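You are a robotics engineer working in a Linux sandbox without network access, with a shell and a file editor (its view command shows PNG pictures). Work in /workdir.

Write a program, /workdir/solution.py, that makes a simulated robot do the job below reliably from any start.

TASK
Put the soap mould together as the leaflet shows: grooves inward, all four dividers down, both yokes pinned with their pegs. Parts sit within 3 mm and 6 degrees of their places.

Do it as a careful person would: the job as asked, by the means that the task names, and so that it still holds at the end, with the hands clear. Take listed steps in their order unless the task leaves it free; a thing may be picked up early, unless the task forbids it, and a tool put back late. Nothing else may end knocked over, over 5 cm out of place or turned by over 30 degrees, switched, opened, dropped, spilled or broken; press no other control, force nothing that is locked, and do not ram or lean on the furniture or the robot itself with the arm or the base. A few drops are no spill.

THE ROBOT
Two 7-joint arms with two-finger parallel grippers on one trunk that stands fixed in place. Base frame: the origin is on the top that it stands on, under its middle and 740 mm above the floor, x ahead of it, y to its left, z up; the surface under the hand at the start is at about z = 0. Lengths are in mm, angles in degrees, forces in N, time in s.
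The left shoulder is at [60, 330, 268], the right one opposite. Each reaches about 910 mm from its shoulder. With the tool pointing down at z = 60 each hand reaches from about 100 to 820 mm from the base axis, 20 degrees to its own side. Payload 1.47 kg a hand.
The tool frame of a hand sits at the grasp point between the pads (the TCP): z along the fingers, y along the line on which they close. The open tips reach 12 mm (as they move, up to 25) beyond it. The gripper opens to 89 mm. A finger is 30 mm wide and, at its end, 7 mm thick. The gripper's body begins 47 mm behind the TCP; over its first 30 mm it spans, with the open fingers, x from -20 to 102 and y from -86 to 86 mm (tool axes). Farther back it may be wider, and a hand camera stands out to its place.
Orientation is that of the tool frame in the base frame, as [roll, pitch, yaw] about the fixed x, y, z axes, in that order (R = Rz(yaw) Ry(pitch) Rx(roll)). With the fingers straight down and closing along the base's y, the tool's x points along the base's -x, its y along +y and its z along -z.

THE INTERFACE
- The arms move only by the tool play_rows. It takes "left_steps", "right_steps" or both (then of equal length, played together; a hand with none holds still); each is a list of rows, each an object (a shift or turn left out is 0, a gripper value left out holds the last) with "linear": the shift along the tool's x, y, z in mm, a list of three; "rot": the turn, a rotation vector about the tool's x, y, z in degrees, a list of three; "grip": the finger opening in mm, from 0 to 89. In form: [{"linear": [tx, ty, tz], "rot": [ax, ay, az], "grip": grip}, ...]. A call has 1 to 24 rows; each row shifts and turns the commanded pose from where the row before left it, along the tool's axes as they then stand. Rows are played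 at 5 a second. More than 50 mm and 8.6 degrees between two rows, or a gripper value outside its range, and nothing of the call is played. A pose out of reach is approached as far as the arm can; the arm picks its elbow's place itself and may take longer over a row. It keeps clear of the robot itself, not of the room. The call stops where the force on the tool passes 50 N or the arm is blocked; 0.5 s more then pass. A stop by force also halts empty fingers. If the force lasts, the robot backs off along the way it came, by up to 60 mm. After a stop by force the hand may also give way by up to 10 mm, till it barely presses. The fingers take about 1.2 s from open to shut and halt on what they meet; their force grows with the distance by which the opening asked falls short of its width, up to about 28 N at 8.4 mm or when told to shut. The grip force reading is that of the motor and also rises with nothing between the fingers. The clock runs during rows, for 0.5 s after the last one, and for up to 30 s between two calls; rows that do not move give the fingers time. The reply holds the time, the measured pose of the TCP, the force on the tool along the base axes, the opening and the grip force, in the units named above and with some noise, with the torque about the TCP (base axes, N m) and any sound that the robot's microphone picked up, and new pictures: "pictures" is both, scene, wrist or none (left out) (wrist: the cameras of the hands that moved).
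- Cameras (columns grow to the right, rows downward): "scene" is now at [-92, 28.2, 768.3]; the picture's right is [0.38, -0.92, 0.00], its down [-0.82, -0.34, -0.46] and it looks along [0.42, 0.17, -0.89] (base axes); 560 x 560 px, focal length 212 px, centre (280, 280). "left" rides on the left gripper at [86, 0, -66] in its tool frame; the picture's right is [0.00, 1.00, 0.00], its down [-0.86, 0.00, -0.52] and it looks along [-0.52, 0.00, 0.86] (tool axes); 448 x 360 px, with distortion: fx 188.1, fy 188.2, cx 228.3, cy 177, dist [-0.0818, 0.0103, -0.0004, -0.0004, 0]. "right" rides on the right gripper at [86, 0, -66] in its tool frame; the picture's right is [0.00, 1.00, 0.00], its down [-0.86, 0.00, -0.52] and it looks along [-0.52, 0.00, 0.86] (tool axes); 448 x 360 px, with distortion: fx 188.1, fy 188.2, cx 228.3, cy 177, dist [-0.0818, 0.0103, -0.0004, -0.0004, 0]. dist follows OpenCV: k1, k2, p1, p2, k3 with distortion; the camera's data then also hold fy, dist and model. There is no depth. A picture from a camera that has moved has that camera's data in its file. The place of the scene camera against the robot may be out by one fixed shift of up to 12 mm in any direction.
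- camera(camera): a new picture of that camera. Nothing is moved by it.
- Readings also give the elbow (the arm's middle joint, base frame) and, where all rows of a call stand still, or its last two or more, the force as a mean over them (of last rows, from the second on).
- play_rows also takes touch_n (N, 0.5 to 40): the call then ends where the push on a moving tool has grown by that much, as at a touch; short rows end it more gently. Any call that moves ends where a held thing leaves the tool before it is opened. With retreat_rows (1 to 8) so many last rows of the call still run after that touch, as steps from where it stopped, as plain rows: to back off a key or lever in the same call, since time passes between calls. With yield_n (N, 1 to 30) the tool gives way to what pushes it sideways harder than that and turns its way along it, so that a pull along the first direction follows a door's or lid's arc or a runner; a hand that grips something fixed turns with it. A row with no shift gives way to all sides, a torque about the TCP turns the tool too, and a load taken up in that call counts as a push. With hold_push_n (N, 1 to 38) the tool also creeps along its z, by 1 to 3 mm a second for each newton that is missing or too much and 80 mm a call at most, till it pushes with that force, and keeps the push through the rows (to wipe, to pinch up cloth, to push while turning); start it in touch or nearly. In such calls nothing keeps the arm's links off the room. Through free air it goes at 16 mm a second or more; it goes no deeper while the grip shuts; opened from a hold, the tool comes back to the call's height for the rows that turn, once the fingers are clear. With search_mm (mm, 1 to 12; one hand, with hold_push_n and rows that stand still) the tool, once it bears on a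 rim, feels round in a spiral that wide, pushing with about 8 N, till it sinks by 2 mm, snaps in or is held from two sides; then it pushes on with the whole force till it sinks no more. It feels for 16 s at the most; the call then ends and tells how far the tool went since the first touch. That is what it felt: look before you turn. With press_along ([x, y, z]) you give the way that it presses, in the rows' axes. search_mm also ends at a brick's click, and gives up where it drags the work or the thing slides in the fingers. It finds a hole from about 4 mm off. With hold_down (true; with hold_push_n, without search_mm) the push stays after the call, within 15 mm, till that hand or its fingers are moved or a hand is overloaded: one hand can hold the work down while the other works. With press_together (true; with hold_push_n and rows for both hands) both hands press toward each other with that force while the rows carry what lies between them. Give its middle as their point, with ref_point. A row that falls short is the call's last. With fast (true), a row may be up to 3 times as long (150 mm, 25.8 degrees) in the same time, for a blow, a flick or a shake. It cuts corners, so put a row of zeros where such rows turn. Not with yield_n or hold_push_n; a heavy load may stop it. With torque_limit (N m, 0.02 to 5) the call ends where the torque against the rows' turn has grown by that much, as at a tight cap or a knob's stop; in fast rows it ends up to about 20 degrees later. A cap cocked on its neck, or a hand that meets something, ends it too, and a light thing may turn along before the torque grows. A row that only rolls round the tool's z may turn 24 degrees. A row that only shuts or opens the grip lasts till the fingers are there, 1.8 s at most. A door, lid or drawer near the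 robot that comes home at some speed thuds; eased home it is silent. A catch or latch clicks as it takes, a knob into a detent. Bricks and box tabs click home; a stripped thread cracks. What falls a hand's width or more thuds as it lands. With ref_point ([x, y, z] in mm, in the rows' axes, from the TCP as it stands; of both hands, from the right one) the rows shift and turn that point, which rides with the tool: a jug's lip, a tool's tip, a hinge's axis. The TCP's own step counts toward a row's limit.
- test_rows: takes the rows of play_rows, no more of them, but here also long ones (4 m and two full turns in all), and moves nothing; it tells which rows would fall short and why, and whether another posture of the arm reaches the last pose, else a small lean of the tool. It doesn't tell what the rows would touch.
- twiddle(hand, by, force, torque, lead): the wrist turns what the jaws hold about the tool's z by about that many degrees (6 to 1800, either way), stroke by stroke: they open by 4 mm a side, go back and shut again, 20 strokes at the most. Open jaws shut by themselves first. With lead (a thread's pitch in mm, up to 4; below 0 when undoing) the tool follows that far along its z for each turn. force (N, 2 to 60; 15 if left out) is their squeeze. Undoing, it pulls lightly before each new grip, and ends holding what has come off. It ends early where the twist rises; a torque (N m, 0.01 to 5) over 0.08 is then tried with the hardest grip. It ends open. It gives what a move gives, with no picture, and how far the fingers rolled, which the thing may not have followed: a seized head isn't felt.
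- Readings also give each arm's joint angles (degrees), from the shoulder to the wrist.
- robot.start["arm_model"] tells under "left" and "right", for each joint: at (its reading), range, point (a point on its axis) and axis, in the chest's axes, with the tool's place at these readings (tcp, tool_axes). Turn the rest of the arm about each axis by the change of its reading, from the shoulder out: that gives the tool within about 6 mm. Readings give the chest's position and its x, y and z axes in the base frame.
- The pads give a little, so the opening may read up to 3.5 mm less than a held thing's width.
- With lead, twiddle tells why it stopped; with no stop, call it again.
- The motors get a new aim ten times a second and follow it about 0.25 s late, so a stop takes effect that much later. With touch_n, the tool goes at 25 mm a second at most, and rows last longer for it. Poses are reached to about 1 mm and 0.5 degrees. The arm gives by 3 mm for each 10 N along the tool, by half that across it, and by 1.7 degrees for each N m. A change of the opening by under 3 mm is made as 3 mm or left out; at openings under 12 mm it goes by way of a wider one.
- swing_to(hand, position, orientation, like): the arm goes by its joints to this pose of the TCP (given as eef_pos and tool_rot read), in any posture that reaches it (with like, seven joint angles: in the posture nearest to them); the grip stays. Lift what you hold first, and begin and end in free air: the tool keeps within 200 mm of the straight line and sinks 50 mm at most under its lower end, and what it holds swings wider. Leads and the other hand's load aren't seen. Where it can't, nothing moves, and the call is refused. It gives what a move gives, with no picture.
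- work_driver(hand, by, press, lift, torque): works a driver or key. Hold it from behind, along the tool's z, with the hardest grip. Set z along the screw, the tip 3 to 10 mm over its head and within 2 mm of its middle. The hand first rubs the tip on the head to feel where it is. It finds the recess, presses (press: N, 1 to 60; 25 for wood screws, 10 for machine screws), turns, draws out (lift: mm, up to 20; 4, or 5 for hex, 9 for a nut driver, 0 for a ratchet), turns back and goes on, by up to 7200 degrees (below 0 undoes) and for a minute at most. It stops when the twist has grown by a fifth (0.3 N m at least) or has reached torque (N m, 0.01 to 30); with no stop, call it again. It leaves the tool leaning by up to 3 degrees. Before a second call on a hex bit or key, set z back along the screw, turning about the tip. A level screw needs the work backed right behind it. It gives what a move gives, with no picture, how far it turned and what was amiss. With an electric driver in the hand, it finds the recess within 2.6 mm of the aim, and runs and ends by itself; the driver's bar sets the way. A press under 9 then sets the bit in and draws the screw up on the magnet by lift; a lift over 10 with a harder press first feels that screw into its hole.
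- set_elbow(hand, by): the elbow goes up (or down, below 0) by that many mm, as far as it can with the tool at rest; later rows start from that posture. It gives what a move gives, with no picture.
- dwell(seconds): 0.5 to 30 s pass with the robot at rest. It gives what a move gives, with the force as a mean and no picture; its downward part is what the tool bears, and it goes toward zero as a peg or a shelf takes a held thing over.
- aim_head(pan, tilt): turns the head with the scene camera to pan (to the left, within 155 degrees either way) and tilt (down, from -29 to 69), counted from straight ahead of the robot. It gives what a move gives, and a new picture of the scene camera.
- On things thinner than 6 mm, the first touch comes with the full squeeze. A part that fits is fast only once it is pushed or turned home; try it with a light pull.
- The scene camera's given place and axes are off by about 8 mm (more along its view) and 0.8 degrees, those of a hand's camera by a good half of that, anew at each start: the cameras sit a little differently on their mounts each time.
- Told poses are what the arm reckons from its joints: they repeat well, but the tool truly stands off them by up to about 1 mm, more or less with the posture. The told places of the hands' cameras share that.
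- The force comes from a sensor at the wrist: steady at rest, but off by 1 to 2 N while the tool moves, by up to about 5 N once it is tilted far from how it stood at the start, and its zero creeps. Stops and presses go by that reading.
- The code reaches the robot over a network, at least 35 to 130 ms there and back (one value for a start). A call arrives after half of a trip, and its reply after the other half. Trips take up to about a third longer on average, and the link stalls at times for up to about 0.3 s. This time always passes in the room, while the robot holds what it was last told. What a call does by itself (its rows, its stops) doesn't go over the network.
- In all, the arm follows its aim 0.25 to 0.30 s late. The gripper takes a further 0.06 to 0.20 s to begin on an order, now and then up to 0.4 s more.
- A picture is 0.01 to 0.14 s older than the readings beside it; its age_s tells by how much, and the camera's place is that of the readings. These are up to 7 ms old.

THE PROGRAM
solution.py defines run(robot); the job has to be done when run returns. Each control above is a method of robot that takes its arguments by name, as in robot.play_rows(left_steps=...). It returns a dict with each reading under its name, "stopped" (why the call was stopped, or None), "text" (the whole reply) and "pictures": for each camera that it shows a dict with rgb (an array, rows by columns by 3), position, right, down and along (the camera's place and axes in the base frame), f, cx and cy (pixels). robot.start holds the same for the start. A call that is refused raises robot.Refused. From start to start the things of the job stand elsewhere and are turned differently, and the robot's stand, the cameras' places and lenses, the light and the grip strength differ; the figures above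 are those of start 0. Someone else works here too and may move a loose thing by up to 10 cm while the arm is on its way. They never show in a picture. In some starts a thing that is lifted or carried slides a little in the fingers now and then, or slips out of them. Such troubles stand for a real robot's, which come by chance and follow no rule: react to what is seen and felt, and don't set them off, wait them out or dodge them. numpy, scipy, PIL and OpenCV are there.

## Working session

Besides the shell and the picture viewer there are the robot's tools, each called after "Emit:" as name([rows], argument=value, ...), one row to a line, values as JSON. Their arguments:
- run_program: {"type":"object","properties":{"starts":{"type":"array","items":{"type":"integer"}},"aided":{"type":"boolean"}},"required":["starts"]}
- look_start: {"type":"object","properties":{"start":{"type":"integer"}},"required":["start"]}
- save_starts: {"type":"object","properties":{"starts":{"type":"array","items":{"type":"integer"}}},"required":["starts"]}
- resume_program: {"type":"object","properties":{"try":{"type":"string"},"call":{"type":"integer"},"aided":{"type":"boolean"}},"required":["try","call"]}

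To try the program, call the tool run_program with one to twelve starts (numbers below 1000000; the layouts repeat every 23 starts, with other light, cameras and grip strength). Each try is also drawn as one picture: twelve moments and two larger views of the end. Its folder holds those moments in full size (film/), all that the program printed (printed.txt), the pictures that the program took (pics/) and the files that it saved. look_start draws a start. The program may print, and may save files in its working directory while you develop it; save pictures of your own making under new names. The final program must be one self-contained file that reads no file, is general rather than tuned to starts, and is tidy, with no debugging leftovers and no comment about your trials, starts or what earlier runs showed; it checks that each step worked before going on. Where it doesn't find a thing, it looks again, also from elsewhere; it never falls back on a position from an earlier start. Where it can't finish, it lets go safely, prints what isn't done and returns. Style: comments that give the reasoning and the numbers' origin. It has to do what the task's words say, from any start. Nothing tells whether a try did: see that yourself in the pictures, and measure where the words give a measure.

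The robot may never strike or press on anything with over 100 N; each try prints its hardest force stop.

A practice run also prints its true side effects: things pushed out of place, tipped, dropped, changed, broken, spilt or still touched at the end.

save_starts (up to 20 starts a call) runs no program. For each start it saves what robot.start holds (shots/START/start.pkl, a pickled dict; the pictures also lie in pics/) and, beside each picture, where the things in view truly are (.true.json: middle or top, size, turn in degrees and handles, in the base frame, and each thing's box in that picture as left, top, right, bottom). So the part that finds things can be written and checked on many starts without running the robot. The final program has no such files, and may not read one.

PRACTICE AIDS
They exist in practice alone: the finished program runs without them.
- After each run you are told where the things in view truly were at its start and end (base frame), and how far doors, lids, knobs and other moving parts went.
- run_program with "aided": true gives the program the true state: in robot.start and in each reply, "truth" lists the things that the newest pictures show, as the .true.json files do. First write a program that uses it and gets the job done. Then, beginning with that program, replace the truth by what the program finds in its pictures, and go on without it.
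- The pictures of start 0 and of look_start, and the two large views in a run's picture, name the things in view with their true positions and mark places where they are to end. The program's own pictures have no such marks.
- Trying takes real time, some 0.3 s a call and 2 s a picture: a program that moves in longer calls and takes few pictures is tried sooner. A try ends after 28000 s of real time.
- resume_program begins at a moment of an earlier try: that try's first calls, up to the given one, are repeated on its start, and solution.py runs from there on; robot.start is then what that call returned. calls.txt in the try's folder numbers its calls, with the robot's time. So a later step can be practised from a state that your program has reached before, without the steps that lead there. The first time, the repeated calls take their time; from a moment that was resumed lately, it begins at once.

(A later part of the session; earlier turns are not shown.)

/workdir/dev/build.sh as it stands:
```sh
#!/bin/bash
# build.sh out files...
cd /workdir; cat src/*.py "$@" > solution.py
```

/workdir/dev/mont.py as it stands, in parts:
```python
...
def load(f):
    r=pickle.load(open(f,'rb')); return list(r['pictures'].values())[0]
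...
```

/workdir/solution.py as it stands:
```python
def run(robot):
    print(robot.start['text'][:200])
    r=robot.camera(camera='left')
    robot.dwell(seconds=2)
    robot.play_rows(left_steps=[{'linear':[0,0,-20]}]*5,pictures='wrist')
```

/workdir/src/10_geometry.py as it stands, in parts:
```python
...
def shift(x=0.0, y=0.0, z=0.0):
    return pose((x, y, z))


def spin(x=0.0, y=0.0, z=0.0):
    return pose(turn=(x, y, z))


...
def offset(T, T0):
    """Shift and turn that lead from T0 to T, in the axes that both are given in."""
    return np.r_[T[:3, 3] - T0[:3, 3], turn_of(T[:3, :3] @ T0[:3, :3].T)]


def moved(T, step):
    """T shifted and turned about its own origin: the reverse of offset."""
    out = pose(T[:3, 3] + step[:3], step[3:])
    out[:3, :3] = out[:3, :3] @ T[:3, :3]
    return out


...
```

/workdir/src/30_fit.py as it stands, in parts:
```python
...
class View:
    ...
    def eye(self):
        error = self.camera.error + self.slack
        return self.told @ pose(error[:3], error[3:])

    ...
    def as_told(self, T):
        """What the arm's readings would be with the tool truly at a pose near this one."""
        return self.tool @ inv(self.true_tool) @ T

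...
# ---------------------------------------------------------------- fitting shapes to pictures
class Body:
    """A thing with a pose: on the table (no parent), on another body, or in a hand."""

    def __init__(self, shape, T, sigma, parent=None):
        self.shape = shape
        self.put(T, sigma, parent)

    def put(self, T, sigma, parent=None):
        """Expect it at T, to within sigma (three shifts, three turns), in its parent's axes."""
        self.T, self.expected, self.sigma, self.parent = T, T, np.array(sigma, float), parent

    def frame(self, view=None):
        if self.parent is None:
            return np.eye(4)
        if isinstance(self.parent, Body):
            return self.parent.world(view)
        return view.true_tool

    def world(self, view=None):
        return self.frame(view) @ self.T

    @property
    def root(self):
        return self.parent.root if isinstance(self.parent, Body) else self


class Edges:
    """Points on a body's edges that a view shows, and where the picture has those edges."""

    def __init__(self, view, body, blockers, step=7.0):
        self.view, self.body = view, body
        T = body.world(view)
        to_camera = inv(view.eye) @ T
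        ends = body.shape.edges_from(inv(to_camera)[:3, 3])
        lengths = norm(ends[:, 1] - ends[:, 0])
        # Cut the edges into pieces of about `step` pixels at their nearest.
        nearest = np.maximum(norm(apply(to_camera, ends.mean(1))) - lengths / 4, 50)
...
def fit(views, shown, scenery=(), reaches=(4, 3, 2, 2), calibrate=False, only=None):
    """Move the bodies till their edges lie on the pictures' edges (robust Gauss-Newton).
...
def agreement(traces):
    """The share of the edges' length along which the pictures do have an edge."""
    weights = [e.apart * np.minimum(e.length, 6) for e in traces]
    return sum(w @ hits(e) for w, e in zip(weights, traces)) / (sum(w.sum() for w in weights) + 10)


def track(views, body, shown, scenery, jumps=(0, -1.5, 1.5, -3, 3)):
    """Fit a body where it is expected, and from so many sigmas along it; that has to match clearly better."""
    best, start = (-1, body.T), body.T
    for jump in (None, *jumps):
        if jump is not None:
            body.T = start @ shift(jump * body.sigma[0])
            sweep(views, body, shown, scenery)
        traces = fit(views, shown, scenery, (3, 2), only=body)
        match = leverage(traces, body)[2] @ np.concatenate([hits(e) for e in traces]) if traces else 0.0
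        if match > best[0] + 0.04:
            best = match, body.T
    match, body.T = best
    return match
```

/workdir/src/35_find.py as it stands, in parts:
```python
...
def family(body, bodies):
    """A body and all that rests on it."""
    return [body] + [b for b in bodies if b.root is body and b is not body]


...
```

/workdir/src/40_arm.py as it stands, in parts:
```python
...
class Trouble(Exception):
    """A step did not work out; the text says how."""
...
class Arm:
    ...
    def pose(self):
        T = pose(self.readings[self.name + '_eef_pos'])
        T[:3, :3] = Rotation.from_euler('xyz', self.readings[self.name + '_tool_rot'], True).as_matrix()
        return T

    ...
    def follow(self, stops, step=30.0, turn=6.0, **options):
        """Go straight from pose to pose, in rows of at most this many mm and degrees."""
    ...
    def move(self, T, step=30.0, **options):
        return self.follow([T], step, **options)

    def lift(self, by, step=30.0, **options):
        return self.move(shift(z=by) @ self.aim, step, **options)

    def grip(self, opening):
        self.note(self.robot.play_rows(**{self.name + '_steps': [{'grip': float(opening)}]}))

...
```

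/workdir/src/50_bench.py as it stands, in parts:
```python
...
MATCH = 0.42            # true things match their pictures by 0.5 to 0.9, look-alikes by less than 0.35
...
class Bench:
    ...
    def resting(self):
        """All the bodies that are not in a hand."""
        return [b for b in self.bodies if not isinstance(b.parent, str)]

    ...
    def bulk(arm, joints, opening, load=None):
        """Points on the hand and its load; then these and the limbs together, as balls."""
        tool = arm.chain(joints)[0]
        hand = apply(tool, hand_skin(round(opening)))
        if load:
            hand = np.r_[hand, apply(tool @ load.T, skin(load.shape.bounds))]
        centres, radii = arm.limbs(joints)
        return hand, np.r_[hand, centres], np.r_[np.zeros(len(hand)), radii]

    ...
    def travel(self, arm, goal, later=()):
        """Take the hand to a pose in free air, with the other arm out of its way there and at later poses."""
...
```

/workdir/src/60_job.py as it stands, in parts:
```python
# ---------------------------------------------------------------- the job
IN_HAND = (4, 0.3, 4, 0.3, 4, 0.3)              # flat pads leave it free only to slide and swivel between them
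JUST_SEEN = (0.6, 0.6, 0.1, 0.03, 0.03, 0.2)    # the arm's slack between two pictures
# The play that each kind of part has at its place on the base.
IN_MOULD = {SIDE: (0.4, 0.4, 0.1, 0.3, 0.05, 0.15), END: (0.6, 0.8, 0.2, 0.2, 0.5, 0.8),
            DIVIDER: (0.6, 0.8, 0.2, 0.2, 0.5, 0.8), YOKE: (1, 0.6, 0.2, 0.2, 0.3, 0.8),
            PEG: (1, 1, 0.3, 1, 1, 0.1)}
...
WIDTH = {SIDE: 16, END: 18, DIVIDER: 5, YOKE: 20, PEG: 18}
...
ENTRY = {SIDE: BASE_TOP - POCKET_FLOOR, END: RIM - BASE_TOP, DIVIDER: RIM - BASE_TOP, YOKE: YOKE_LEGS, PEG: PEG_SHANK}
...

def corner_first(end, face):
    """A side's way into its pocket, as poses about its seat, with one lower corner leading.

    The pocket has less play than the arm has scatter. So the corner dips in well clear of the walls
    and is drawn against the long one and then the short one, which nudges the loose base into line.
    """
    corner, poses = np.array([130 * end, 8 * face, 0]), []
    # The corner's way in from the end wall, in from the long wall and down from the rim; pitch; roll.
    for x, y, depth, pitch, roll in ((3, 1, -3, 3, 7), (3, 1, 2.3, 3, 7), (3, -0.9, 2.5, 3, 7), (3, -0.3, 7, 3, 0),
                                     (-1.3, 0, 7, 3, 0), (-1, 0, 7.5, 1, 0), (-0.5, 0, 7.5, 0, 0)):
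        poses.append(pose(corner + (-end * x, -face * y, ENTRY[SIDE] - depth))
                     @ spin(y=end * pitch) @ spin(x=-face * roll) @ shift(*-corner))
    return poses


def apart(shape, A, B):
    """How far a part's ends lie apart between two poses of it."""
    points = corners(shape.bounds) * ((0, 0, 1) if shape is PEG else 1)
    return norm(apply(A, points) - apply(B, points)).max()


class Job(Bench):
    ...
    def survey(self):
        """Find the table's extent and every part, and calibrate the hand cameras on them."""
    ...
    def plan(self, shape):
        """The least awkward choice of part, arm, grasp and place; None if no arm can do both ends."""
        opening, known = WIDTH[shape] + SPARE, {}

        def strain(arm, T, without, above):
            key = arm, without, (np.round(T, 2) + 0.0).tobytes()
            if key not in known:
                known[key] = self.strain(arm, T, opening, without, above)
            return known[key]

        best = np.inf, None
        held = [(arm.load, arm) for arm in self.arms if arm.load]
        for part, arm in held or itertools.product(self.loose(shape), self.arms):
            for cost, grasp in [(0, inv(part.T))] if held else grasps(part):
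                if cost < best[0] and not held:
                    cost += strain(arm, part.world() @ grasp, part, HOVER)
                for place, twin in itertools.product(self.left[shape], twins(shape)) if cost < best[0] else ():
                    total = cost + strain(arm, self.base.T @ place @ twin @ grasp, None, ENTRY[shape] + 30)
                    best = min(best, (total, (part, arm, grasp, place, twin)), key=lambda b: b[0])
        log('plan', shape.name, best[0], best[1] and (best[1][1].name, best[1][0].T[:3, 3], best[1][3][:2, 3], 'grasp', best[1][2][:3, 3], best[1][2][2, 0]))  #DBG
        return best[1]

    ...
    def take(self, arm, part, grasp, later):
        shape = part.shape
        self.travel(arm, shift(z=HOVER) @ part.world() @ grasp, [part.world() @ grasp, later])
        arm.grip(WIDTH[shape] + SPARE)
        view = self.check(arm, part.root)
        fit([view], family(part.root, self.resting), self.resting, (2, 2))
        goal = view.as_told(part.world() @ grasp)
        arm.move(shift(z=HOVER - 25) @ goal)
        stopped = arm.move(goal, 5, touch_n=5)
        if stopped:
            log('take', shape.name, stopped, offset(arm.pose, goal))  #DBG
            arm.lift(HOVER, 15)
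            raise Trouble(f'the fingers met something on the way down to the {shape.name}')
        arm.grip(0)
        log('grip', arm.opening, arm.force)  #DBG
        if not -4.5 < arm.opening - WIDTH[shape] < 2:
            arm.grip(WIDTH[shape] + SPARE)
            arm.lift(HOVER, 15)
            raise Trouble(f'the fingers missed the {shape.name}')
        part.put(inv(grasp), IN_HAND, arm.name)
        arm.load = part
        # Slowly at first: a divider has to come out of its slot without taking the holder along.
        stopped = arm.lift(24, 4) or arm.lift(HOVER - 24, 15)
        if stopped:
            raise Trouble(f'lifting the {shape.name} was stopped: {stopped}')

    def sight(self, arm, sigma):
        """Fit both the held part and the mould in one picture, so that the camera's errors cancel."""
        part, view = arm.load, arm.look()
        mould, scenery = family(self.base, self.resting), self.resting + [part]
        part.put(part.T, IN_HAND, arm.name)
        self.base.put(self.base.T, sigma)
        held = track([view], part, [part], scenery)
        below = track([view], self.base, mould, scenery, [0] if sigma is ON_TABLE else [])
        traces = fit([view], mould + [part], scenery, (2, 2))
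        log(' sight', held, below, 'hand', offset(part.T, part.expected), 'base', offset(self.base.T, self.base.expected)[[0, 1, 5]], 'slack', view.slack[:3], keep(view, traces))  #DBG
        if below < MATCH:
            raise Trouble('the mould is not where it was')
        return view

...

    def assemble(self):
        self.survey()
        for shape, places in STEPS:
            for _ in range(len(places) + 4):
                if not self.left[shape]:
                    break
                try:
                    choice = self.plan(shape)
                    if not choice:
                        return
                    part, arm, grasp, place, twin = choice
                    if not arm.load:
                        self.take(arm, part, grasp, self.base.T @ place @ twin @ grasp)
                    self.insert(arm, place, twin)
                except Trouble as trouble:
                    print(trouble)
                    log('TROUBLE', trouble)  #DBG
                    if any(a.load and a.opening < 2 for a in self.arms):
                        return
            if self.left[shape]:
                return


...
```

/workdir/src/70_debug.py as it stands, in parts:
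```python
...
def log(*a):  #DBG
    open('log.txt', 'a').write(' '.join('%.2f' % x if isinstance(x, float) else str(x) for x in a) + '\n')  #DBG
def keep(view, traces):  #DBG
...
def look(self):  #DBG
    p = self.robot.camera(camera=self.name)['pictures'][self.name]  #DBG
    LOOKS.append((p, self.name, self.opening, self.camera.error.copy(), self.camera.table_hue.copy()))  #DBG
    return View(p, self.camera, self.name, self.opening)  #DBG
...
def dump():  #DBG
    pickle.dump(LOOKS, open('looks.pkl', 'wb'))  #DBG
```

```bash
cd /workdir && python - <<'E'
s=open('src/30_fit.py').read()
a=s.index('class Body:');b=s.index('class Edges:')
s=s[:a]+'''class Body:
    """A thing with a pose: on the table (no parent), on another body, or in a hand.

    In a hand, its parent is the pose in the tool frame at which it was grasped.
    """

    def __init__(self, shape, T, sigma, parent=None):
        self.shape = shape
        self.put(T, sigma, parent)

    def put(self, T, sigma, parent=None):
        """Expect it at T, to within sigma (three shifts, three turns), in its parent's axes."""
        self.T, self.expected, self.sigma, self.parent = T, T, np.array(sigma, float), parent

    def frame(self, view=None):
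        if self.parent is None:
            return np.eye(4)
        return view.true_tool @ self.parent if self.held else self.parent.world(view)

    def world(self, view=None):
        return self.frame(view) @ self.T

    @property
    def held(self):
        return isinstance(self.parent, np.ndarray)

    @property
    def in_hand(self):
        return self.parent @ self.T

    @property
    def root(self):
        return self.parent.root if isinstance(self.parent, Body) else self


'''+s[b:]
s=s.replace('''def track(views, body, shown, scenery, jumps=(0, -1.5, 1.5, -3, 3)):
    """Fit a body where it is expected, and from so many sigmas along it; that has to match clearly better."""
    best, start = (-1, body.T), body.T
    for jump in (None, *jumps):
        if jump is not None:
            body.T = start @ shift(jump * body.sigma[0])
''','''def track(views, body, shown, scenery, jumps=(0, -1.5, 1.5, -3, 3)):
    """Fit a body where it is expected, and from so many sigmas off, where it has to match clearly better."""
    best, start, way = (-1, body.T), body.T, np.diag(body.sigma)[body.sigma.argmax()]
    for jump in (None, *jumps):
        if jump is not None:
            body.T = moved(start, jump * way)
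''')
open('src/30_fit.py','w').write(s)
s=open('src/50_bench.py').read()
s=s.replace("if not isinstance(b.parent, str)]","if not b.held]").replace("tool @ load.T","tool @ load.in_hand")
open('src/50_bench.py','w').write(s)

s=open('src/60_job.py').read()
s=s.replace('''IN_HAND = (4, 0.3, 4, 0.3, 4, 0.3)              # flat pads leave it free only to slide and swivel between them
''','''SAGGING = (0.15, 0.3, 4, 0.3, 0.1, 0.3)         # if a held part gives way at all, it mostly just sinks
SWIVELLING = (4.1, 0.3, 4, 0.3, 4, 0.3)         # flat pads leave it free to slide and turn between them
''')
a=s.index('def corner_first(');b=s.index('def apart(')
s=s[:a]+'''def way_in(shape, end, face):
    """A part's way into the mould, as poses about its seat, with one lower corner leading.

    A pocket has less play than the arm has scatter. So a side's corner dips in well clear of the
    walls and is drawn against the long one and then the short one, which nudges the loose base into
    line. Block and divider enter one groove and lean on that side a little till the other end is in.
    """
    # The corner's way in from the end wall, in from the long wall and down from the rim; pitch; roll.
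    if shape is SIDE:
        stages = [(3, 1, -3, 3, 7), (3, 1, 2.3, 3, 7), (3, -0.9, 2.5, 3, 7), (3, -0.3, 7, 3, 0),
                  (-1.3, 0, 7, 3, 0), (-1, 0, 7.5, 1, 0), (-0.5, 0, 7.5, 0, 0)]
    elif shape in (END, DIVIDER):
        stages = [(2, 0, -4, 6, 0), (2, 0, 4, 6, 0), (-2, 0, 4.5, 6, 0), (-2, 0, 6, 0, 0), (0, 0, 9, 0, 0)]
    else:
        stages = [(0, 0, -4, 0, 0), (0, 0, 6, 0, 0)]
    corner = shape.bounds[1] * (end, face, 0)
    return [pose(corner + (-end * x, -face * y, ENTRY[shape] - depth)) @ spin(y=end * pitch)
            @ spin(x=-face * roll) @ shift(*-corner) for x, y, depth, pitch, roll in stages]


'''+s[b:]
s=s.replace("[(0, inv(part.T))]","[(0, inv(part.in_hand))]")
s=s.replace('''        part.put(inv(grasp), IN_HAND, arm.name)
''','''        # The pads draw the part into their plane; within that it stays as the hand found it.
        x, _, z, _, pitch, _ = offset(grasp @ inv(arm.pose) @ goal @ inv(grasp), np.eye(4))
        part.put(pose((x, 0, z), (0, pitch, 0)), SAGGING, inv(grasp))
''')
a=s.index('    def sight(');b=s.index('    def assemble(')
s=s[:a]+'''    def regard(self, view, part):
        """Fit the held part. Seen edge-on, a turn looks much like a shift, so either has to show clearly."""
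        scenery, was = self.resting + [part], part.expected
        part.put(part.T, SWIVELLING, part.parent)
        free, T = track([view], part, [part], scenery), part.T
        part.put(was, SAGGING, part.parent)
        match = track([view], part, [part], scenery)
        log('  regard', match, free, offset(part.T, was), offset(T, was)[[0, 2, 4]])  #DBG
        if free > match + 0.2:
            part.put(T, SAGGING, part.parent)
        return max(match, free)

    def sight(self, arm, sigma):
        """Fit both the held part and the mould in one picture, so that the camera's errors cancel."""
        part, view = arm.load, arm.look()
        mould, scenery = family(self.base, self.resting), self.resting + [part]
        self.regard(view, part)
        self.base.put(self.base.T, sigma)
        match = track([view], self.base, mould, scenery, [0] if sigma is ON_TABLE else [])
        traces = fit([view], mould + [part], scenery, (2, 2))
        log('  base', match, offset(self.base.T, self.base.expected)[[0, 1, 5]], 'slack', view.slack[2], keep(view, traces))  #DBG
        if sigma is ON_TABLE and match < MATCH:
            raise Trouble('the mould is not where it was')
        return view

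    def insert(self, arm, place, twin):
        part = arm.load
        shape, entry = part.shape, ENTRY[part.shape]
        seat = lambda: self.base.T @ self.seat(shape, place) @ twin
        over = lambda height, T=np.eye(4): shift(z=height) @ seat() @ T @ inv(part.in_hand)
        # From higher up the whole base shows, which a side held right over it hides.
        self.travel(arm, over(100), [over(0)])
        view = self.sight(arm, ON_TABLE)
        arm.move(view.as_told(over(entry + 12)), 15)
        view = self.sight(arm, JUST_SEEN)
        # The end nearer the fingers leads; the part leans to where the hand has most room.
        along = inv(part.in_hand)[0, 3]
        ways = [[view.as_told(over(0, T)) for T in way_in(shape, end, face)]
                for end in (1, -1) for face in (1, -1) if end * along > -10]
        way = min(ways, key=lambda w: self.strain(arm, w[1], WIDTH[shape], above=5))
        arm.move(way[0], 3)
        stopped = arm.follow(way[1:], 1, 1, touch_n=10 if shape is SIDE else 5)
        log('  in', stopped and stopped[:20], arm.force, offset(inv(seat()) @ arm.pose @ part.in_hand, inv(seat()) @ view.as_told(over(0)) @ part.in_hand))  #DBG
        if not stopped and entry > 20:
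            stopped = arm.move(view.as_told(over(4)), 3, touch_n=8)
        stopped = stopped or arm.move(view.as_told(over(-4)), 1, touch_n=5)
        height = arm.pose[2, 3] - view.as_told(over(0))[2, 3]
        log('  down', stopped and stopped[:20], arm.force, height)  #DBG
        if height > 3:
            arm.lift(entry + 10 - height, 3)
            raise Trouble(f'the {shape.name} did not go down')
        arm.grip(WIDTH[shape] + 12)
        part.put(self.seat(shape, place) @ twin, IN_MOULD[shape], self.base)
        arm.load = None
        self.left[shape] = [p for p in self.left[shape] if p is not place]
        arm.lift(50, 10)
        view = arm.look()
        self.base.put(self.base.T, ON_TABLE)
        track([view], self.base, family(self.base, self.resting), self.resting, [0])
        traces = fit([view], family(self.base, self.resting), self.resting, (3, 2, 2))
        log('  placed', agreement([e for e in traces if e.body is part]), part.T[:3, 3], offset(part.T, part.expected)[3:], keep(view, traces))  #DBG

'''+s[b:]
s=s.replace('''                try:
                    choice''','''                save(self)  #DBG
                try:
                    choice''')
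s=s.replace('''        self.survey()
        for shape''','''        if not restore(self):  #DBG
          self.survey()
        for shape''')
s=s.replace("best[1][0].T[:3, 3], best[1][3][:2, 3], 'grasp', best[1][2][:3, 3], best[1][2][2, 0]))","best[1][0].T[:2, 3], best[1][3][:2, 3], 'grasp', best[1][2][[0, 2], [3, 0]]))")
open('src/60_job.py','w').write(s)
E
cat >> src/70_debug.py <<'E'
RESUME = None  #DBG
def _ids(job):  #DBG
    d = {k: v for k, v in globals().items() if isinstance(v, (Shape, type))}  #DBG
    d.update(robot=job.arms[0].robot, ON_TABLE=ON_TABLE)  #DBG
    return d  #DBG
def save(job):  #DBG
    ids = {id(v): k for k, v in _ids(job).items()}  #DBG
    t = job.arms[0].readings['time']  #DBG
    for k in ('pictures', 'truth'): job.arms[0].readings.pop(k, None)  #DBG
    with open('s%06.1f.pkl' % t, 'wb') as f:  #DBG
        p = pickle.Pickler(f); p.persistent_id = lambda o: ids.get(id(o)); p.dump(job.__dict__)  #DBG
    log('@%.1f' % t)  #DBG
def restore(job):  #DBG
    if not RESUME: return False  #DBG
    start = dict(job.arms[0].readings)  #DBG
    p = pickle.Unpickler(open(RESUME, 'rb')); p.persistent_load = _ids(job).get; job.__dict__.update(p.load())  #DBG
    job.arms[0].readings.update(start)  #DBG
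    return True  #DBG
E
cat > dev/resume.sh <<'E'
#!/bin/bash
# resume.sh run time : build a solution that resumes at a saved state; prints the call number
cd /workdir; cat src/*.py > solution.py
f=$(printf "/workdir/runs/%s/s%06.1f.pkl" $1 $2); echo "RESUME = '$f'" >> solution.py
[ -n "$3" ] && cat $3 >> solution.py
awk -v t=$2 '$2+0<=t+0.25{c=$0} END{print c}' runs/$1/calls.txt; ls $f
E
chmod +x dev/resume.sh; dev/build.sh; python -c "import solution"
```

```text
(no output)
```

Emit:
run_program(starts=[8,5,1], aided=true)

```text
start 8: the program ran to its end; ended at 595 s after 367 calls; force stops 0; side effects: none; picture: runs/015_start8/film.png
truly, at the start (base frame, mm): mould base middle [305.0, 118.0, 10.0], turned 1.0 degrees; grooved side middle [247.0, 491.0, 33.0], turned 65.0 degrees; end block middle [324.0, 261.0, 28.0], turned 131.0 degrees; blue yoke middle [401.0, 413.0, 15.0], turned -176.0 degrees; locking peg middle [265.0, -40.0, 25.0], turned -45.0 degrees; grooved side middle [284.0, -199.0, 33.0], turned -89.0 degrees; end block middle [196.0, 289.0, 28.0], turned -53.0 degrees; blue yoke middle [416.0, 620.0, 15.0], turned -75.0 degrees; locking peg middle [99.0, -4.0, 25.0], turned -173.0 degrees; divider middle [412.0, -137.0, 42.0], turned -103.0 degrees; divider middle [401.0, -186.0, 42.0], turned -103.0 degrees; divider middle [390.0, -234.0, 42.0], turned -103.0 degrees; divider middle [379.0, -283.0, 42.0], turned -103.0 degrees; soap pot middle [630.0, 590.0, 65.0], turned -82.0 degrees; leaflet middle [645.0, 165.0, 133.0], turned -87.0 degrees; divider holder middle [389.0, -239.0, 9.0], turned -103.0 degrees
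truly, at the end (base frame, mm): mould base middle [305.0, 117.0, 10.0], turned 1.0 degrees; grooved side middle [305.0, 163.0, 44.0], turned 1.0 degrees; end block middle [202.0, 117.0, 48.0], turned -179.0 degrees; blue yoke middle [410.0, 118.0, 76.0], turned -179.0 degrees; locking peg middle [411.0, 118.0, 86.0], turned -45.0 degrees; grooved side middle [306.0, 72.0, 44.0], turned -179.0 degrees; end block middle [410.0, 118.0, 48.0], turned -179.0 degrees; blue yoke middle [202.0, 116.0, 76.0], turned 1.0 degrees; locking peg middle [202.0, 117.0, 86.0], turned -71.0 degrees; divider middle [287.0, 117.0, 58.0], turned 1.0 degrees; divider middle [365.0, 119.0, 58.0], turned 1.0 degrees; divider middle [248.0, 117.0, 58.0], turned 1.0 degrees; divider middle [326.0, 118.0, 58.0], turned 1.0 degrees; leaflet middle [645.0, 165.0, 133.0], turned -87.0 degrees; divider holder middle [389.0, -239.0, 9.0], turned -103.0 degrees

start 5: the program crashed; ended at 102 s after 56 calls; force stops 0; side effects: none; picture: runs/015_start5/film.png
truly, at the start (base frame, mm): mould base middle [313.0, 276.0, 10.0], turned -7.0 degrees; end block middle [407.0, 520.0, 28.0], turned -77.0 degrees; blue yoke middle [73.0, 503.0, 15.0], turned 17.0 degrees; locking peg middle [240.0, 154.0, 25.0], turned 108.0 degrees; grooved side middle [166.0, -23.0, 33.0], turned -101.0 degrees; end block middle [435.0, 444.0, 28.0], turned -163.0 degrees; blue yoke middle [418.0, 726.0, 15.0], turned 48.0 degrees; locking peg middle [498.0, 135.0, 25.0], turned -46.0 degrees; divider middle [442.0, 63.0, 42.0], turned -108.0 degrees; divider middle [427.0, 16.0, 42.0], turned -108.0 degrees; divider middle [411.0, -32.0, 42.0], turned -108.0 degrees; divider middle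 [396.0, -80.0, 42.0], turned -108.0 degrees; divider holder middle [410.0, -37.0, 9.0], turned -108.0 degrees; leaflet middle [608.0, 377.0, 133.0], turned -91.0 degrees; soap pot middle [630.0, 790.0, 65.0], turned -82.0 degrees
truly, at the end (base frame, mm): mould base middle [313.0, 276.0, 10.0], turned -7.0 degrees; grooved side middle [129.0, 530.0, 33.0], turned 89.0 degrees; end block middle [407.0, 520.0, 28.0], turned -77.0 degrees; blue yoke middle [73.0, 503.0, 15.0], turned 17.0 degrees; locking peg middle [240.0, 154.0, 25.0], turned 108.0 degrees; grooved side middle [166.0, -23.0, 33.0], turned -101.0 degrees; end block middle [435.0, 444.0, 28.0], turned -163.0 degrees; blue yoke middle [418.0, 726.0, 15.0], turned 48.0 degrees; locking peg middle [498.0, 135.0, 25.0], turned -46.0 degrees; divider middle [442.0, 63.0, 42.0], turned -108.0 degrees; divider middle [427.0, 16.0, 42.0], turned -108.0 degrees; divider middle [411.0, -32.0, 42.0], turned -108.0 degrees; divider middle [396.0, -80.0, 42.0], turned -108.0 degrees
Traceback (most recent call last):
  File "solution.py", line 1377, in run
    Job(robot).assemble()
    ~~~~~~~~~~~~~~~~~~~^^
  File "solution.py", line 1352, in assemble
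    self.survey()
    ~~~~~~~~~~~^^
  File "solution.py", line 1199, in survey
    self.find(body, views)
    ~~~~~~~~~^^^^^^^^^^^^^
  File "solution.py", line 1088, in find
    views += self.look_at(xy, views)
             ~~~~~~~~~~~~^^^^^^^^^^^
  File "solution.py", line 1053, in look_at
    self.travel(arm, T)
    ~~~~~~~~~~~^^^^^^^^
  File "solution.py", line 1013, in travel
    self.go(arm, goal)
    ~~~~~~~^^^^^^^^^^^
  File "solution.py", line 1016, in go
    stops, postures = self.route(arm, goal)
                      ~~~~~~~~~~^^^^^^^^^^^
  File "solution.py", line 1000, in route
    raise Trouble(f'the {arm.name} arm has no free way')
<run_path>.Trouble: the right arm has no free way

start 1: the program ran to its end; ended at 518 s after 321 calls; force stops 0; side effects: none; picture: runs/015_start1/film.png
truly, at the start (base frame, mm): mould base middle [231.0, -118.0, 10.0], turned -176.0 degrees; grooved side middle [282.0, 299.0, 33.0], turned 79.0 degrees; end block middle [402.0, 275.0, 28.0], turned 105.0 degrees; blue yoke middle [432.0, 124.0, 15.0], turned 3.0 degrees; grooved side middle [247.0, -408.0, 33.0], turned -90.0 degrees; end block middle [165.0, 137.0, 28.0], turned -86.0 degrees; blue yoke middle [460.0, 419.0, 15.0], turned -25.0 degrees; locking peg middle [499.0, -363.0, 25.0], turned 5.0 degrees; divider middle [350.0, -299.0, 42.0], turned -89.0 degrees; divider middle [350.0, -349.0, 42.0], turned -89.0 degrees; divider middle [351.0, -399.0, 42.0], turned -89.0 degrees; divider middle [351.0, -449.0, 42.0], turned -89.0 degrees; leaflet middle [606.0, -106.0, 133.0], turned -94.0 degrees; divider holder middle [351.0, -404.0, 9.0], turned -89.0 degrees
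truly, at the end (base frame, mm): mould base middle [231.0, -119.0, 10.0], turned -176.0 degrees; grooved side middle [228.0, -73.0, 44.0], turned 4.0 degrees; end block middle [334.0, -112.0, 48.0], turned 4.0 degrees; blue yoke middle [334.0, -112.0, 76.0], turned -176.0 degrees; grooved side middle [234.0, -164.0, 44.0], turned -176.0 degrees; end block middle [127.0, -125.0, 48.0], turned 4.0 degrees; blue yoke middle [492.0, 401.0, 10.0], turned 175.0 degrees; locking peg middle [499.0, -363.0, 25.0], turned 5.0 degrees; divider middle [173.0, -123.0, 58.0], turned 4.0 degrees; divider middle [289.0, -115.0, 58.0], turned 4.0 degrees; divider middle [212.0, -121.0, 58.0], turned 4.0 degrees; divider middle [250.0, -118.0, 58.0], turned 4.0 degrees; soap pot middle [630.0, 440.0, 65.0], turned -82.0 degrees
the grooved side did not go down
lifting the yoke was stopped: stopped in row 4 (left hand): the held thing left the tool; the commanded pose is now the measured one
```

```bash
cd /workdir && cat > dev/lg.sh <<'E'
#!/bin/bash
# compact log
sed -e 's/array(//g; s/np.float64(//g; s/stopped in row/row/; s/  */ /g; s/\[ /[/g' /workdir/runs/$1/log.txt
E
chmod +x dev/lg.sh; dev/lg.sh 015_start5; echo; dev/lg.sh 015_start8 | tail -n +12 | grep -v -e '^@' -e '^grip' -e '^ base' | cut -c1-130
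```

```text
find mould base 0.60 [312.06 275.66 0.33] -7.31
find divider holder 0.72 [408.09 -36.8 0.13] -107.65
find grooved side 0.70 [165.01 -22.85 0.24] -101.73
find grooved side 0.50 [129.35 530.9 -0.03] 89.04
find yoke 0.72 [420.51 726.58 0.06] 138.32
find yoke 0.40 [74.28 504.53 0.01] 107.14

plan grooved side 0.45 ('left', [284.22, -199.93]), [0. , -45.5]), 'grasp', [0., -0.]))
check grooved side 0.89 [0.44 0.61 -0.41 -0. 0.03 0.18]
 regard 0.70 0.84 [-0.59 -0.07 -0.2 0.39 -0.19 -0.1 ] [-1.35 0.42 0.45]
 regard 0.71 0.84 [-0.59 -0.15 -0.06 0.34 -0.17 -0.11] [-1.13 0.4 0.28]
 in None [1.5 -0.4 -0.8] [-0.14 -0.35 1.86 -0.25 -0.07 -0. ]
 down row 6 (le [0.1 -0.4 -0.6] -0.24
 placed 0.96 [-0.25 -45.3 11. ] [-0.12 -0. 0.07] k003
plan grooved side 0.98 ('left', [246.98, 490.91]), [0. , 45.5]), 'grasp', [0., -0.]))
check grooved side 0.92 [0.75 -1. 0.08 -0.01 0. 0.09]
 regard 0.62 0.67 [0.03 0.01 0.11 0.49 0.12 -0.16] [-0.78 0.25 0.68]
 regard 0.72 0.80 [0.15 -0.23 0.31 0.25 0.15 -0.14] [0.05 0.46 0.28]
 in None [0.4 -0.2 -1.3] [-0.17 -0.25 0.89 0.03 0.22 -0.09]
 down row 4 (le [-0.3 -0.4 0.6] 0.39
 placed 0.95 [0.08 45.1 11.03] [0.24 0.02 0.02] k006
plan end block 0.78 ('right', [324.09, 260.17]), [-104.2, 0. ]), 'grasp', [0., -0.]))
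check end block 0.91 [1.29 -0.14 -0.01 -0. -0. -0.01]
 regard 0.56 0.78 [-0.29 -0.38 0.65 0.12 -0.02 -0.17] [-1.47 0.09 0.54]
 regard 0.57 0.71 [0.05 0.01 0.11 0.05 0.03 0.02] [0.1 0.22 0.07]
 in None [-0.3 -0.3 -0.3] [0.25 -0.15 47.68 -0.05 -0.08 0.04]
 down row 8 (ri [-0.2 0. 0.8] 0.18
 placed 0.93 [-104.13 0.48 20.03] [0.01 0.18 0.23] k009
plan end block 3.33 ('right', [196. , 289.06]), [104.2, 0. ]), 'grasp', [-1.94, -0.26]))
check end block 0.75 [1.36 0.37 -0.02 -0. 0. -0.08]
 regard 0.55 0.73 [0.01 0.3 0.38 0.12 -0.13 -0.05] [1.58 -0.11 -0.67]
 regard 0.54 0.75 [-0.05 0.45 0.5 0.18 -0.15 -0. ] [1.48 0.04 -0.69]
 in None [-0.2 0. -0.7] [0.09 0.31 48.46 -0.14 -0.09 0.06]
 down row 9 (ri [-1. 0.2 0.6] 0.15
 placed 0.93 [104.51 0.79 20.1 ] [-0.06 0.33 -0.05] k012
plan divider 0.68 ('right', [-105.05, 0.04]), [-19.5, 0. ]), 'grasp', [0., -0.]))
check divider holder 0.82 [0.1 0.15 -0.04 -0.02 0. -0.02]
 regard 0.44 0.51 [0.05 -0.22 0.07 0.2 0.03 -0. ] [2.4 1.07 -1.14]
 regard 0.45 0.58 [0.04 -0.14 0.47 0.11 0.02 -0.16] [0.55 2.87 0.95]
 in None [-0.3 0.1 -0.4] [0.05 0.71 47.67 0.14 0.18 -0.12]
 down row 8 (ri [-0.3 -0.2 0.8] 0.47
 placed 0.86 [-19.37 0.53 19.98] [-0.05 0.08 0.01] k015
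plan divider 0.98 ('right', [-55.3 , -0.01]), [58.5, 0. ]), 'grasp', [0., -0.]))
check divider holder 0.92 [-0.26 0.04 -0.42 0.01 0. 0.02]
 regard 0.41 0.56 [0.06 -0.22 -0.06 0.21 0.04 0.01] [3.33 1.57 -1.64]
 regard 0.38 0.56 [0.06 -0.1 0.27 0.17 0.04 -0.11] [0.47 3.05 1.04]
 in None [-0.2 0.3 -0.8] [-0.29 0.01 47.89 -0.22 0.15 -0.08]
 down row 9 (ri [-0.2 0.2 0.4] -0.31
 placed 0.87 [58.8 0.61 19.97] [-0.09 0.1 -0.3 ] k018
plan divider 1.27 ('right', [-5.21, 0.03]), [-58.5, 0. ]), 'grasp', [0., -0.]))
check divider holder 0.88 [-0.02 0.33 0.13 0.01 0. -0. ]
 regard 0.52 0.56 [0.03 -0.19 0.31 0.23 0.03 0.06] [-0.29 0.74 0.69]
 regard 0.50 0.62 [0. -0.1 0.07 -0.04 0.03 -0.15] [0.15 2.51 1.11]
 in None [-0.7 0.3 -0.3] [-0.51 0.1 48.48 -0.14 0.03 -0.11]
 down row 8 (ri [-0.8 0.5 0.3] 0.47
 placed 0.89 [-58.24 0.54 19.98] [-0.07 0.14 -0.15] k021
plan divider 1.32 ('right', [44.91, 0.03]), [19.5, 0. ]), 'grasp', [0., -0.]))
check divider holder 0.93 [-0.36 0. -0.07 0.01 0. -0.03]
 regard 0.40 0.58 [0.02 -0.17 -0.49 0.12 0.04 0.03] [0.47 2.72 1.18]
 regard 0.48 0.62 [0.01 -0.14 -0.41 -0.01 0.03 -0.1 ] [0.27 2.22 0.98]
 in None [-1. 0. -0.9] [0.27 -0.09 47.61 0.05 0.09 0.03]
 down row 8 (ri [-0.5 -0.1 0.8] 0.41
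 placed 0.86 [19.63 0.61 19.97] [-0.07 0.05 0.02] k024
plan yoke 1.55 ('left', [401.55, 412.92]), [104.2, 0. ]), 'grasp', [0., -0.]))
check yoke 0.97 [-0.5 -0.42 0.07 0. -0. 0.07]
 regard 0.70 0.91 [-0.61 -0.26 0.74 0.15 -0.2 -0.07] [-0.69 0.62 -0.23]
 regard 0.70 0.91 [-0.03 0. 0. 0.02 0.02 -0.01] [-0.05 -0.01 0.04]
 in None [0.1 -0.7 -0.4] [0.02 0.3 10.78 0.29 0. -0.11]
 down row 13 (l [0.2 -0.4 0.5] 1.28
 placed 0.98 [104.58 -0.31 61.3 ] [-0.06 0.02 -0.12] k027
plan yoke 2.02 ('left', [416.31, 619.9 ]), [-104.2, 0. ]), 'grasp', [-0., -0.]))
check yoke 0.96 [-0.43 -0.44 0.04 -0. 0. 0.16]
 regard 0.70 0.91 [-0.64 0.44 0.75 -0.25 -0.02 -0.2 ] [-0.87 0.96 0.18]
 regard 0.70 0.90 [-0.03 -0.02 -0.03 -0.04 0.01 0.01] [-0.04 -0.02 0.03]
 in None [0.1 -0.6 -0.5] [-0.29 -0.01 9.85 -0.33 0.12 0.1 ]
 down row 13 (l [-0.1 -0.7 0.5] 0.95
 placed 0.98 [-103.75 -0.47 61.26] [-0.02 0.04 -0.15] k030
plan peg 1.25 ('left', [265.01, -40.78]), [104.2, 0. ]), 'grasp', [0., -0.]))
check peg 0.81 [0.43 1.72 -0.12 -0. 0. -1.43]
 regard 0.44 0.54 [0.06 -0.41 0.98 -0.01 -0.01 0. ] [1.38 1.45 -1.27]
 regard 0.42 0.54 [0.03 -0.23 1.06 0.03 -0. 0. ] [0.64 0.84 -1.01]
 in None [0.1 -0.3 -0.1] [-0.14 0.36 24.32 0. 0. 0.08]
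 down row 7 (le [-0.1 -0.6 0.3] 0.72
 placed 0.82 [104.79 -0.65 60.94] [-0.35 0.45 0. ] k033
plan peg 2.24 ('right', [98.98, -5.03]), [-104.2, 0. ]), 'grasp', [-0., -0.]))
check peg 0.77 [0.73 0.48 -0. -0. -0. -10.48]
 regard 0.41 0.51 [0.06 0.28 1.39 -0.04 0.01 0. ] [0.31 0.8 0.23]
 regard 0.45 0.54 [0.06 0.26 1.4 -0.06 0.01 0. ] [0.16 1.09 0.01]
 in None [0. 0.6 0.1] [0.35 -0.02 24.36 -0.23 0.09 -0.11]
 down row 7 (ri [-0.2 0.4 0.8] 0.46
 placed 0.73 [-103.88 0.73 60.92] [-0.02 0.15 -0. ] k036
```

```bash
cd /workdir && dev/lg.sh 015_start1 | tail -n +12 | grep -e regard -e TROUBLE -e '^plan' -e down -e '^ in' | cut -c1-110 | head -34; dev/lg.sh 015_start1 | tail -5; tail -3 runs/015_start1/calls.txt
```

```text
plan grooved side 0.63 ('right', [281.57, 299.51]), [0. , 45.5]), 'grasp', [0., -0.]))
 regard 0.64 0.80 [0.08 -0.16 -0.15 0.16 0.18 0.08] [-0.02 -0.13 0.29]
 regard 0.71 0.85 [0.2 -0.11 -0.06 0.18 0.21 0.03] [0.18 -0.01 0.27]
 in None [0.7 -1.1 6. ] [1.04 0.95 4.55 0.03 0.21 -0.03]
 down row 4 (ri [-0.4 0.1 0.1] 4.45
TROUBLE the grooved side did not go down
plan grooved side 0.23 ('right', [0.78, -0.08]), [0. , 45.5]), 'grasp', [-0.74, -0. ]))
 regard 0.50 0.85 [0.5 0.22 -2.33 0.09 0.37 -0.19] [-1.72 0.14 2.46]
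 regard 0.71 0.83 [0.12 0.1 0.04 0.12 -0.1 -0.05] [0.33 0.01 -0.24]
 in None [1.5 0.3 -0.4] [0.28 -0.43 1.88 -0.07 -0. -0.18]
 down row 6 (ri [0.3 0.1 0.6] -0.32
plan grooved side 4.01 ('left', [246.51, -408.71]), [0. , -45.5]), 'grasp', [-1.94, 0.26]))
 regard 0.63 0.74 [-0. 0.04 0.59 0.25 0.03 0.15] [-0.08 0.69 0.13]
 regard 0.68 0.81 [0.03 0.08 0.77 0.32 0.02 0.14] [0.04 0.79 0.01]
 in None [1.1 0. -0.7] [0.58 -0.55 1.32 -0.15 0.17 -0.09]
 down row 4 (le [-0.1 -0.3 0.5] 0.83
plan end block 0.57 ('left', [401.22, 275.19]), [104.2, 0. ]), 'grasp', [-0., -0.]))
 regard 0.58 0.74 [-0.23 0.13 0.44 -0.01 -0.2 0.12] [0.19 1.08 -0.9 ]
 regard 0.60 0.74 [-0.26 0.02 0.55 -0.18 -0.22 0.02] [-0.14 1.22 -0.73]
 in None [2.1 0.6 -0.1] [0.21 -0.31 47.8 0.02 0.09 0.09]
 down row 9 (le [0.3 0.7 1. ] 0.30
plan end block 1.66 ('right', [164.31, 136.54]), [-104.2, 0. ]), 'grasp', [-0., -0.]))
 regard 0.66 0.87 [0.27 -0.03 0.01 -0.21 -0.06 -0.12] [0.72 -0.16 -0.3 ]
 regard 0.64 0.83 [0.02 -0.2 0.04 -0.22 -0.03 -0.04] [0.09 0.04 -0.08]
 in None [-0.3 0.8 0. ] [0.71 0.12 48.53 -0.19 0.04 -0.15]
 down row 9 (ri [0.3 0. 1.2] 0.23
plan divider 0.92 ('right', [44.95, 0.09]), [19.5, 0. ]), 'grasp', [0., -0.]))
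 regard 0.42 0.55 [-0.02 0.04 -0.73 0.06 -0.01 0.05] [-0.07 -1.67 -0.37]
 regard 0.41 0.51 [-0.03 0.11 -0.43 0.12 -0. -0. ] [-0.79 -1.89 -0. ]
 in None [-0.5 0.9 -0.1] [-0.32 0.41 48.12 0.09 0.12 0.13]
 down row 9 (ri [-0.4 0.9 1.1] 0.32
plan divider 1.47 ('right', [-4.74, 0.12]), [-19.5, 0. ]), 'grasp', [0., -0.]))
 regard 0.43 0.59 [-0.01 0.05 -0.98 0.05 -0. 0.03] [7.87 -2.01 -6.16]
 regard 0.42 0.57 [-0.02 0.13 -0.99 0.07 0. -0.06] [5.67 -0.39 -3.94]
@500.6
plan yoke 3.93 ('left', [460.03, 420.3 ]), [-104.2, 0. ]), 'grasp', [-0., -0.]))
check yoke 0.94 [-0.31 -0.53 0.24 0.01 0.01 -179.87]
grip 20.10 [-0.2 0.2 0.4]
TROUBLE lifting the yoke was stopped: row 4 (left hand): the held thing left the tool; the commanded pose is now the measured one
319 514.8 s play_rows
320 516.6 s play_rows
321 517.9 s play_rows
```

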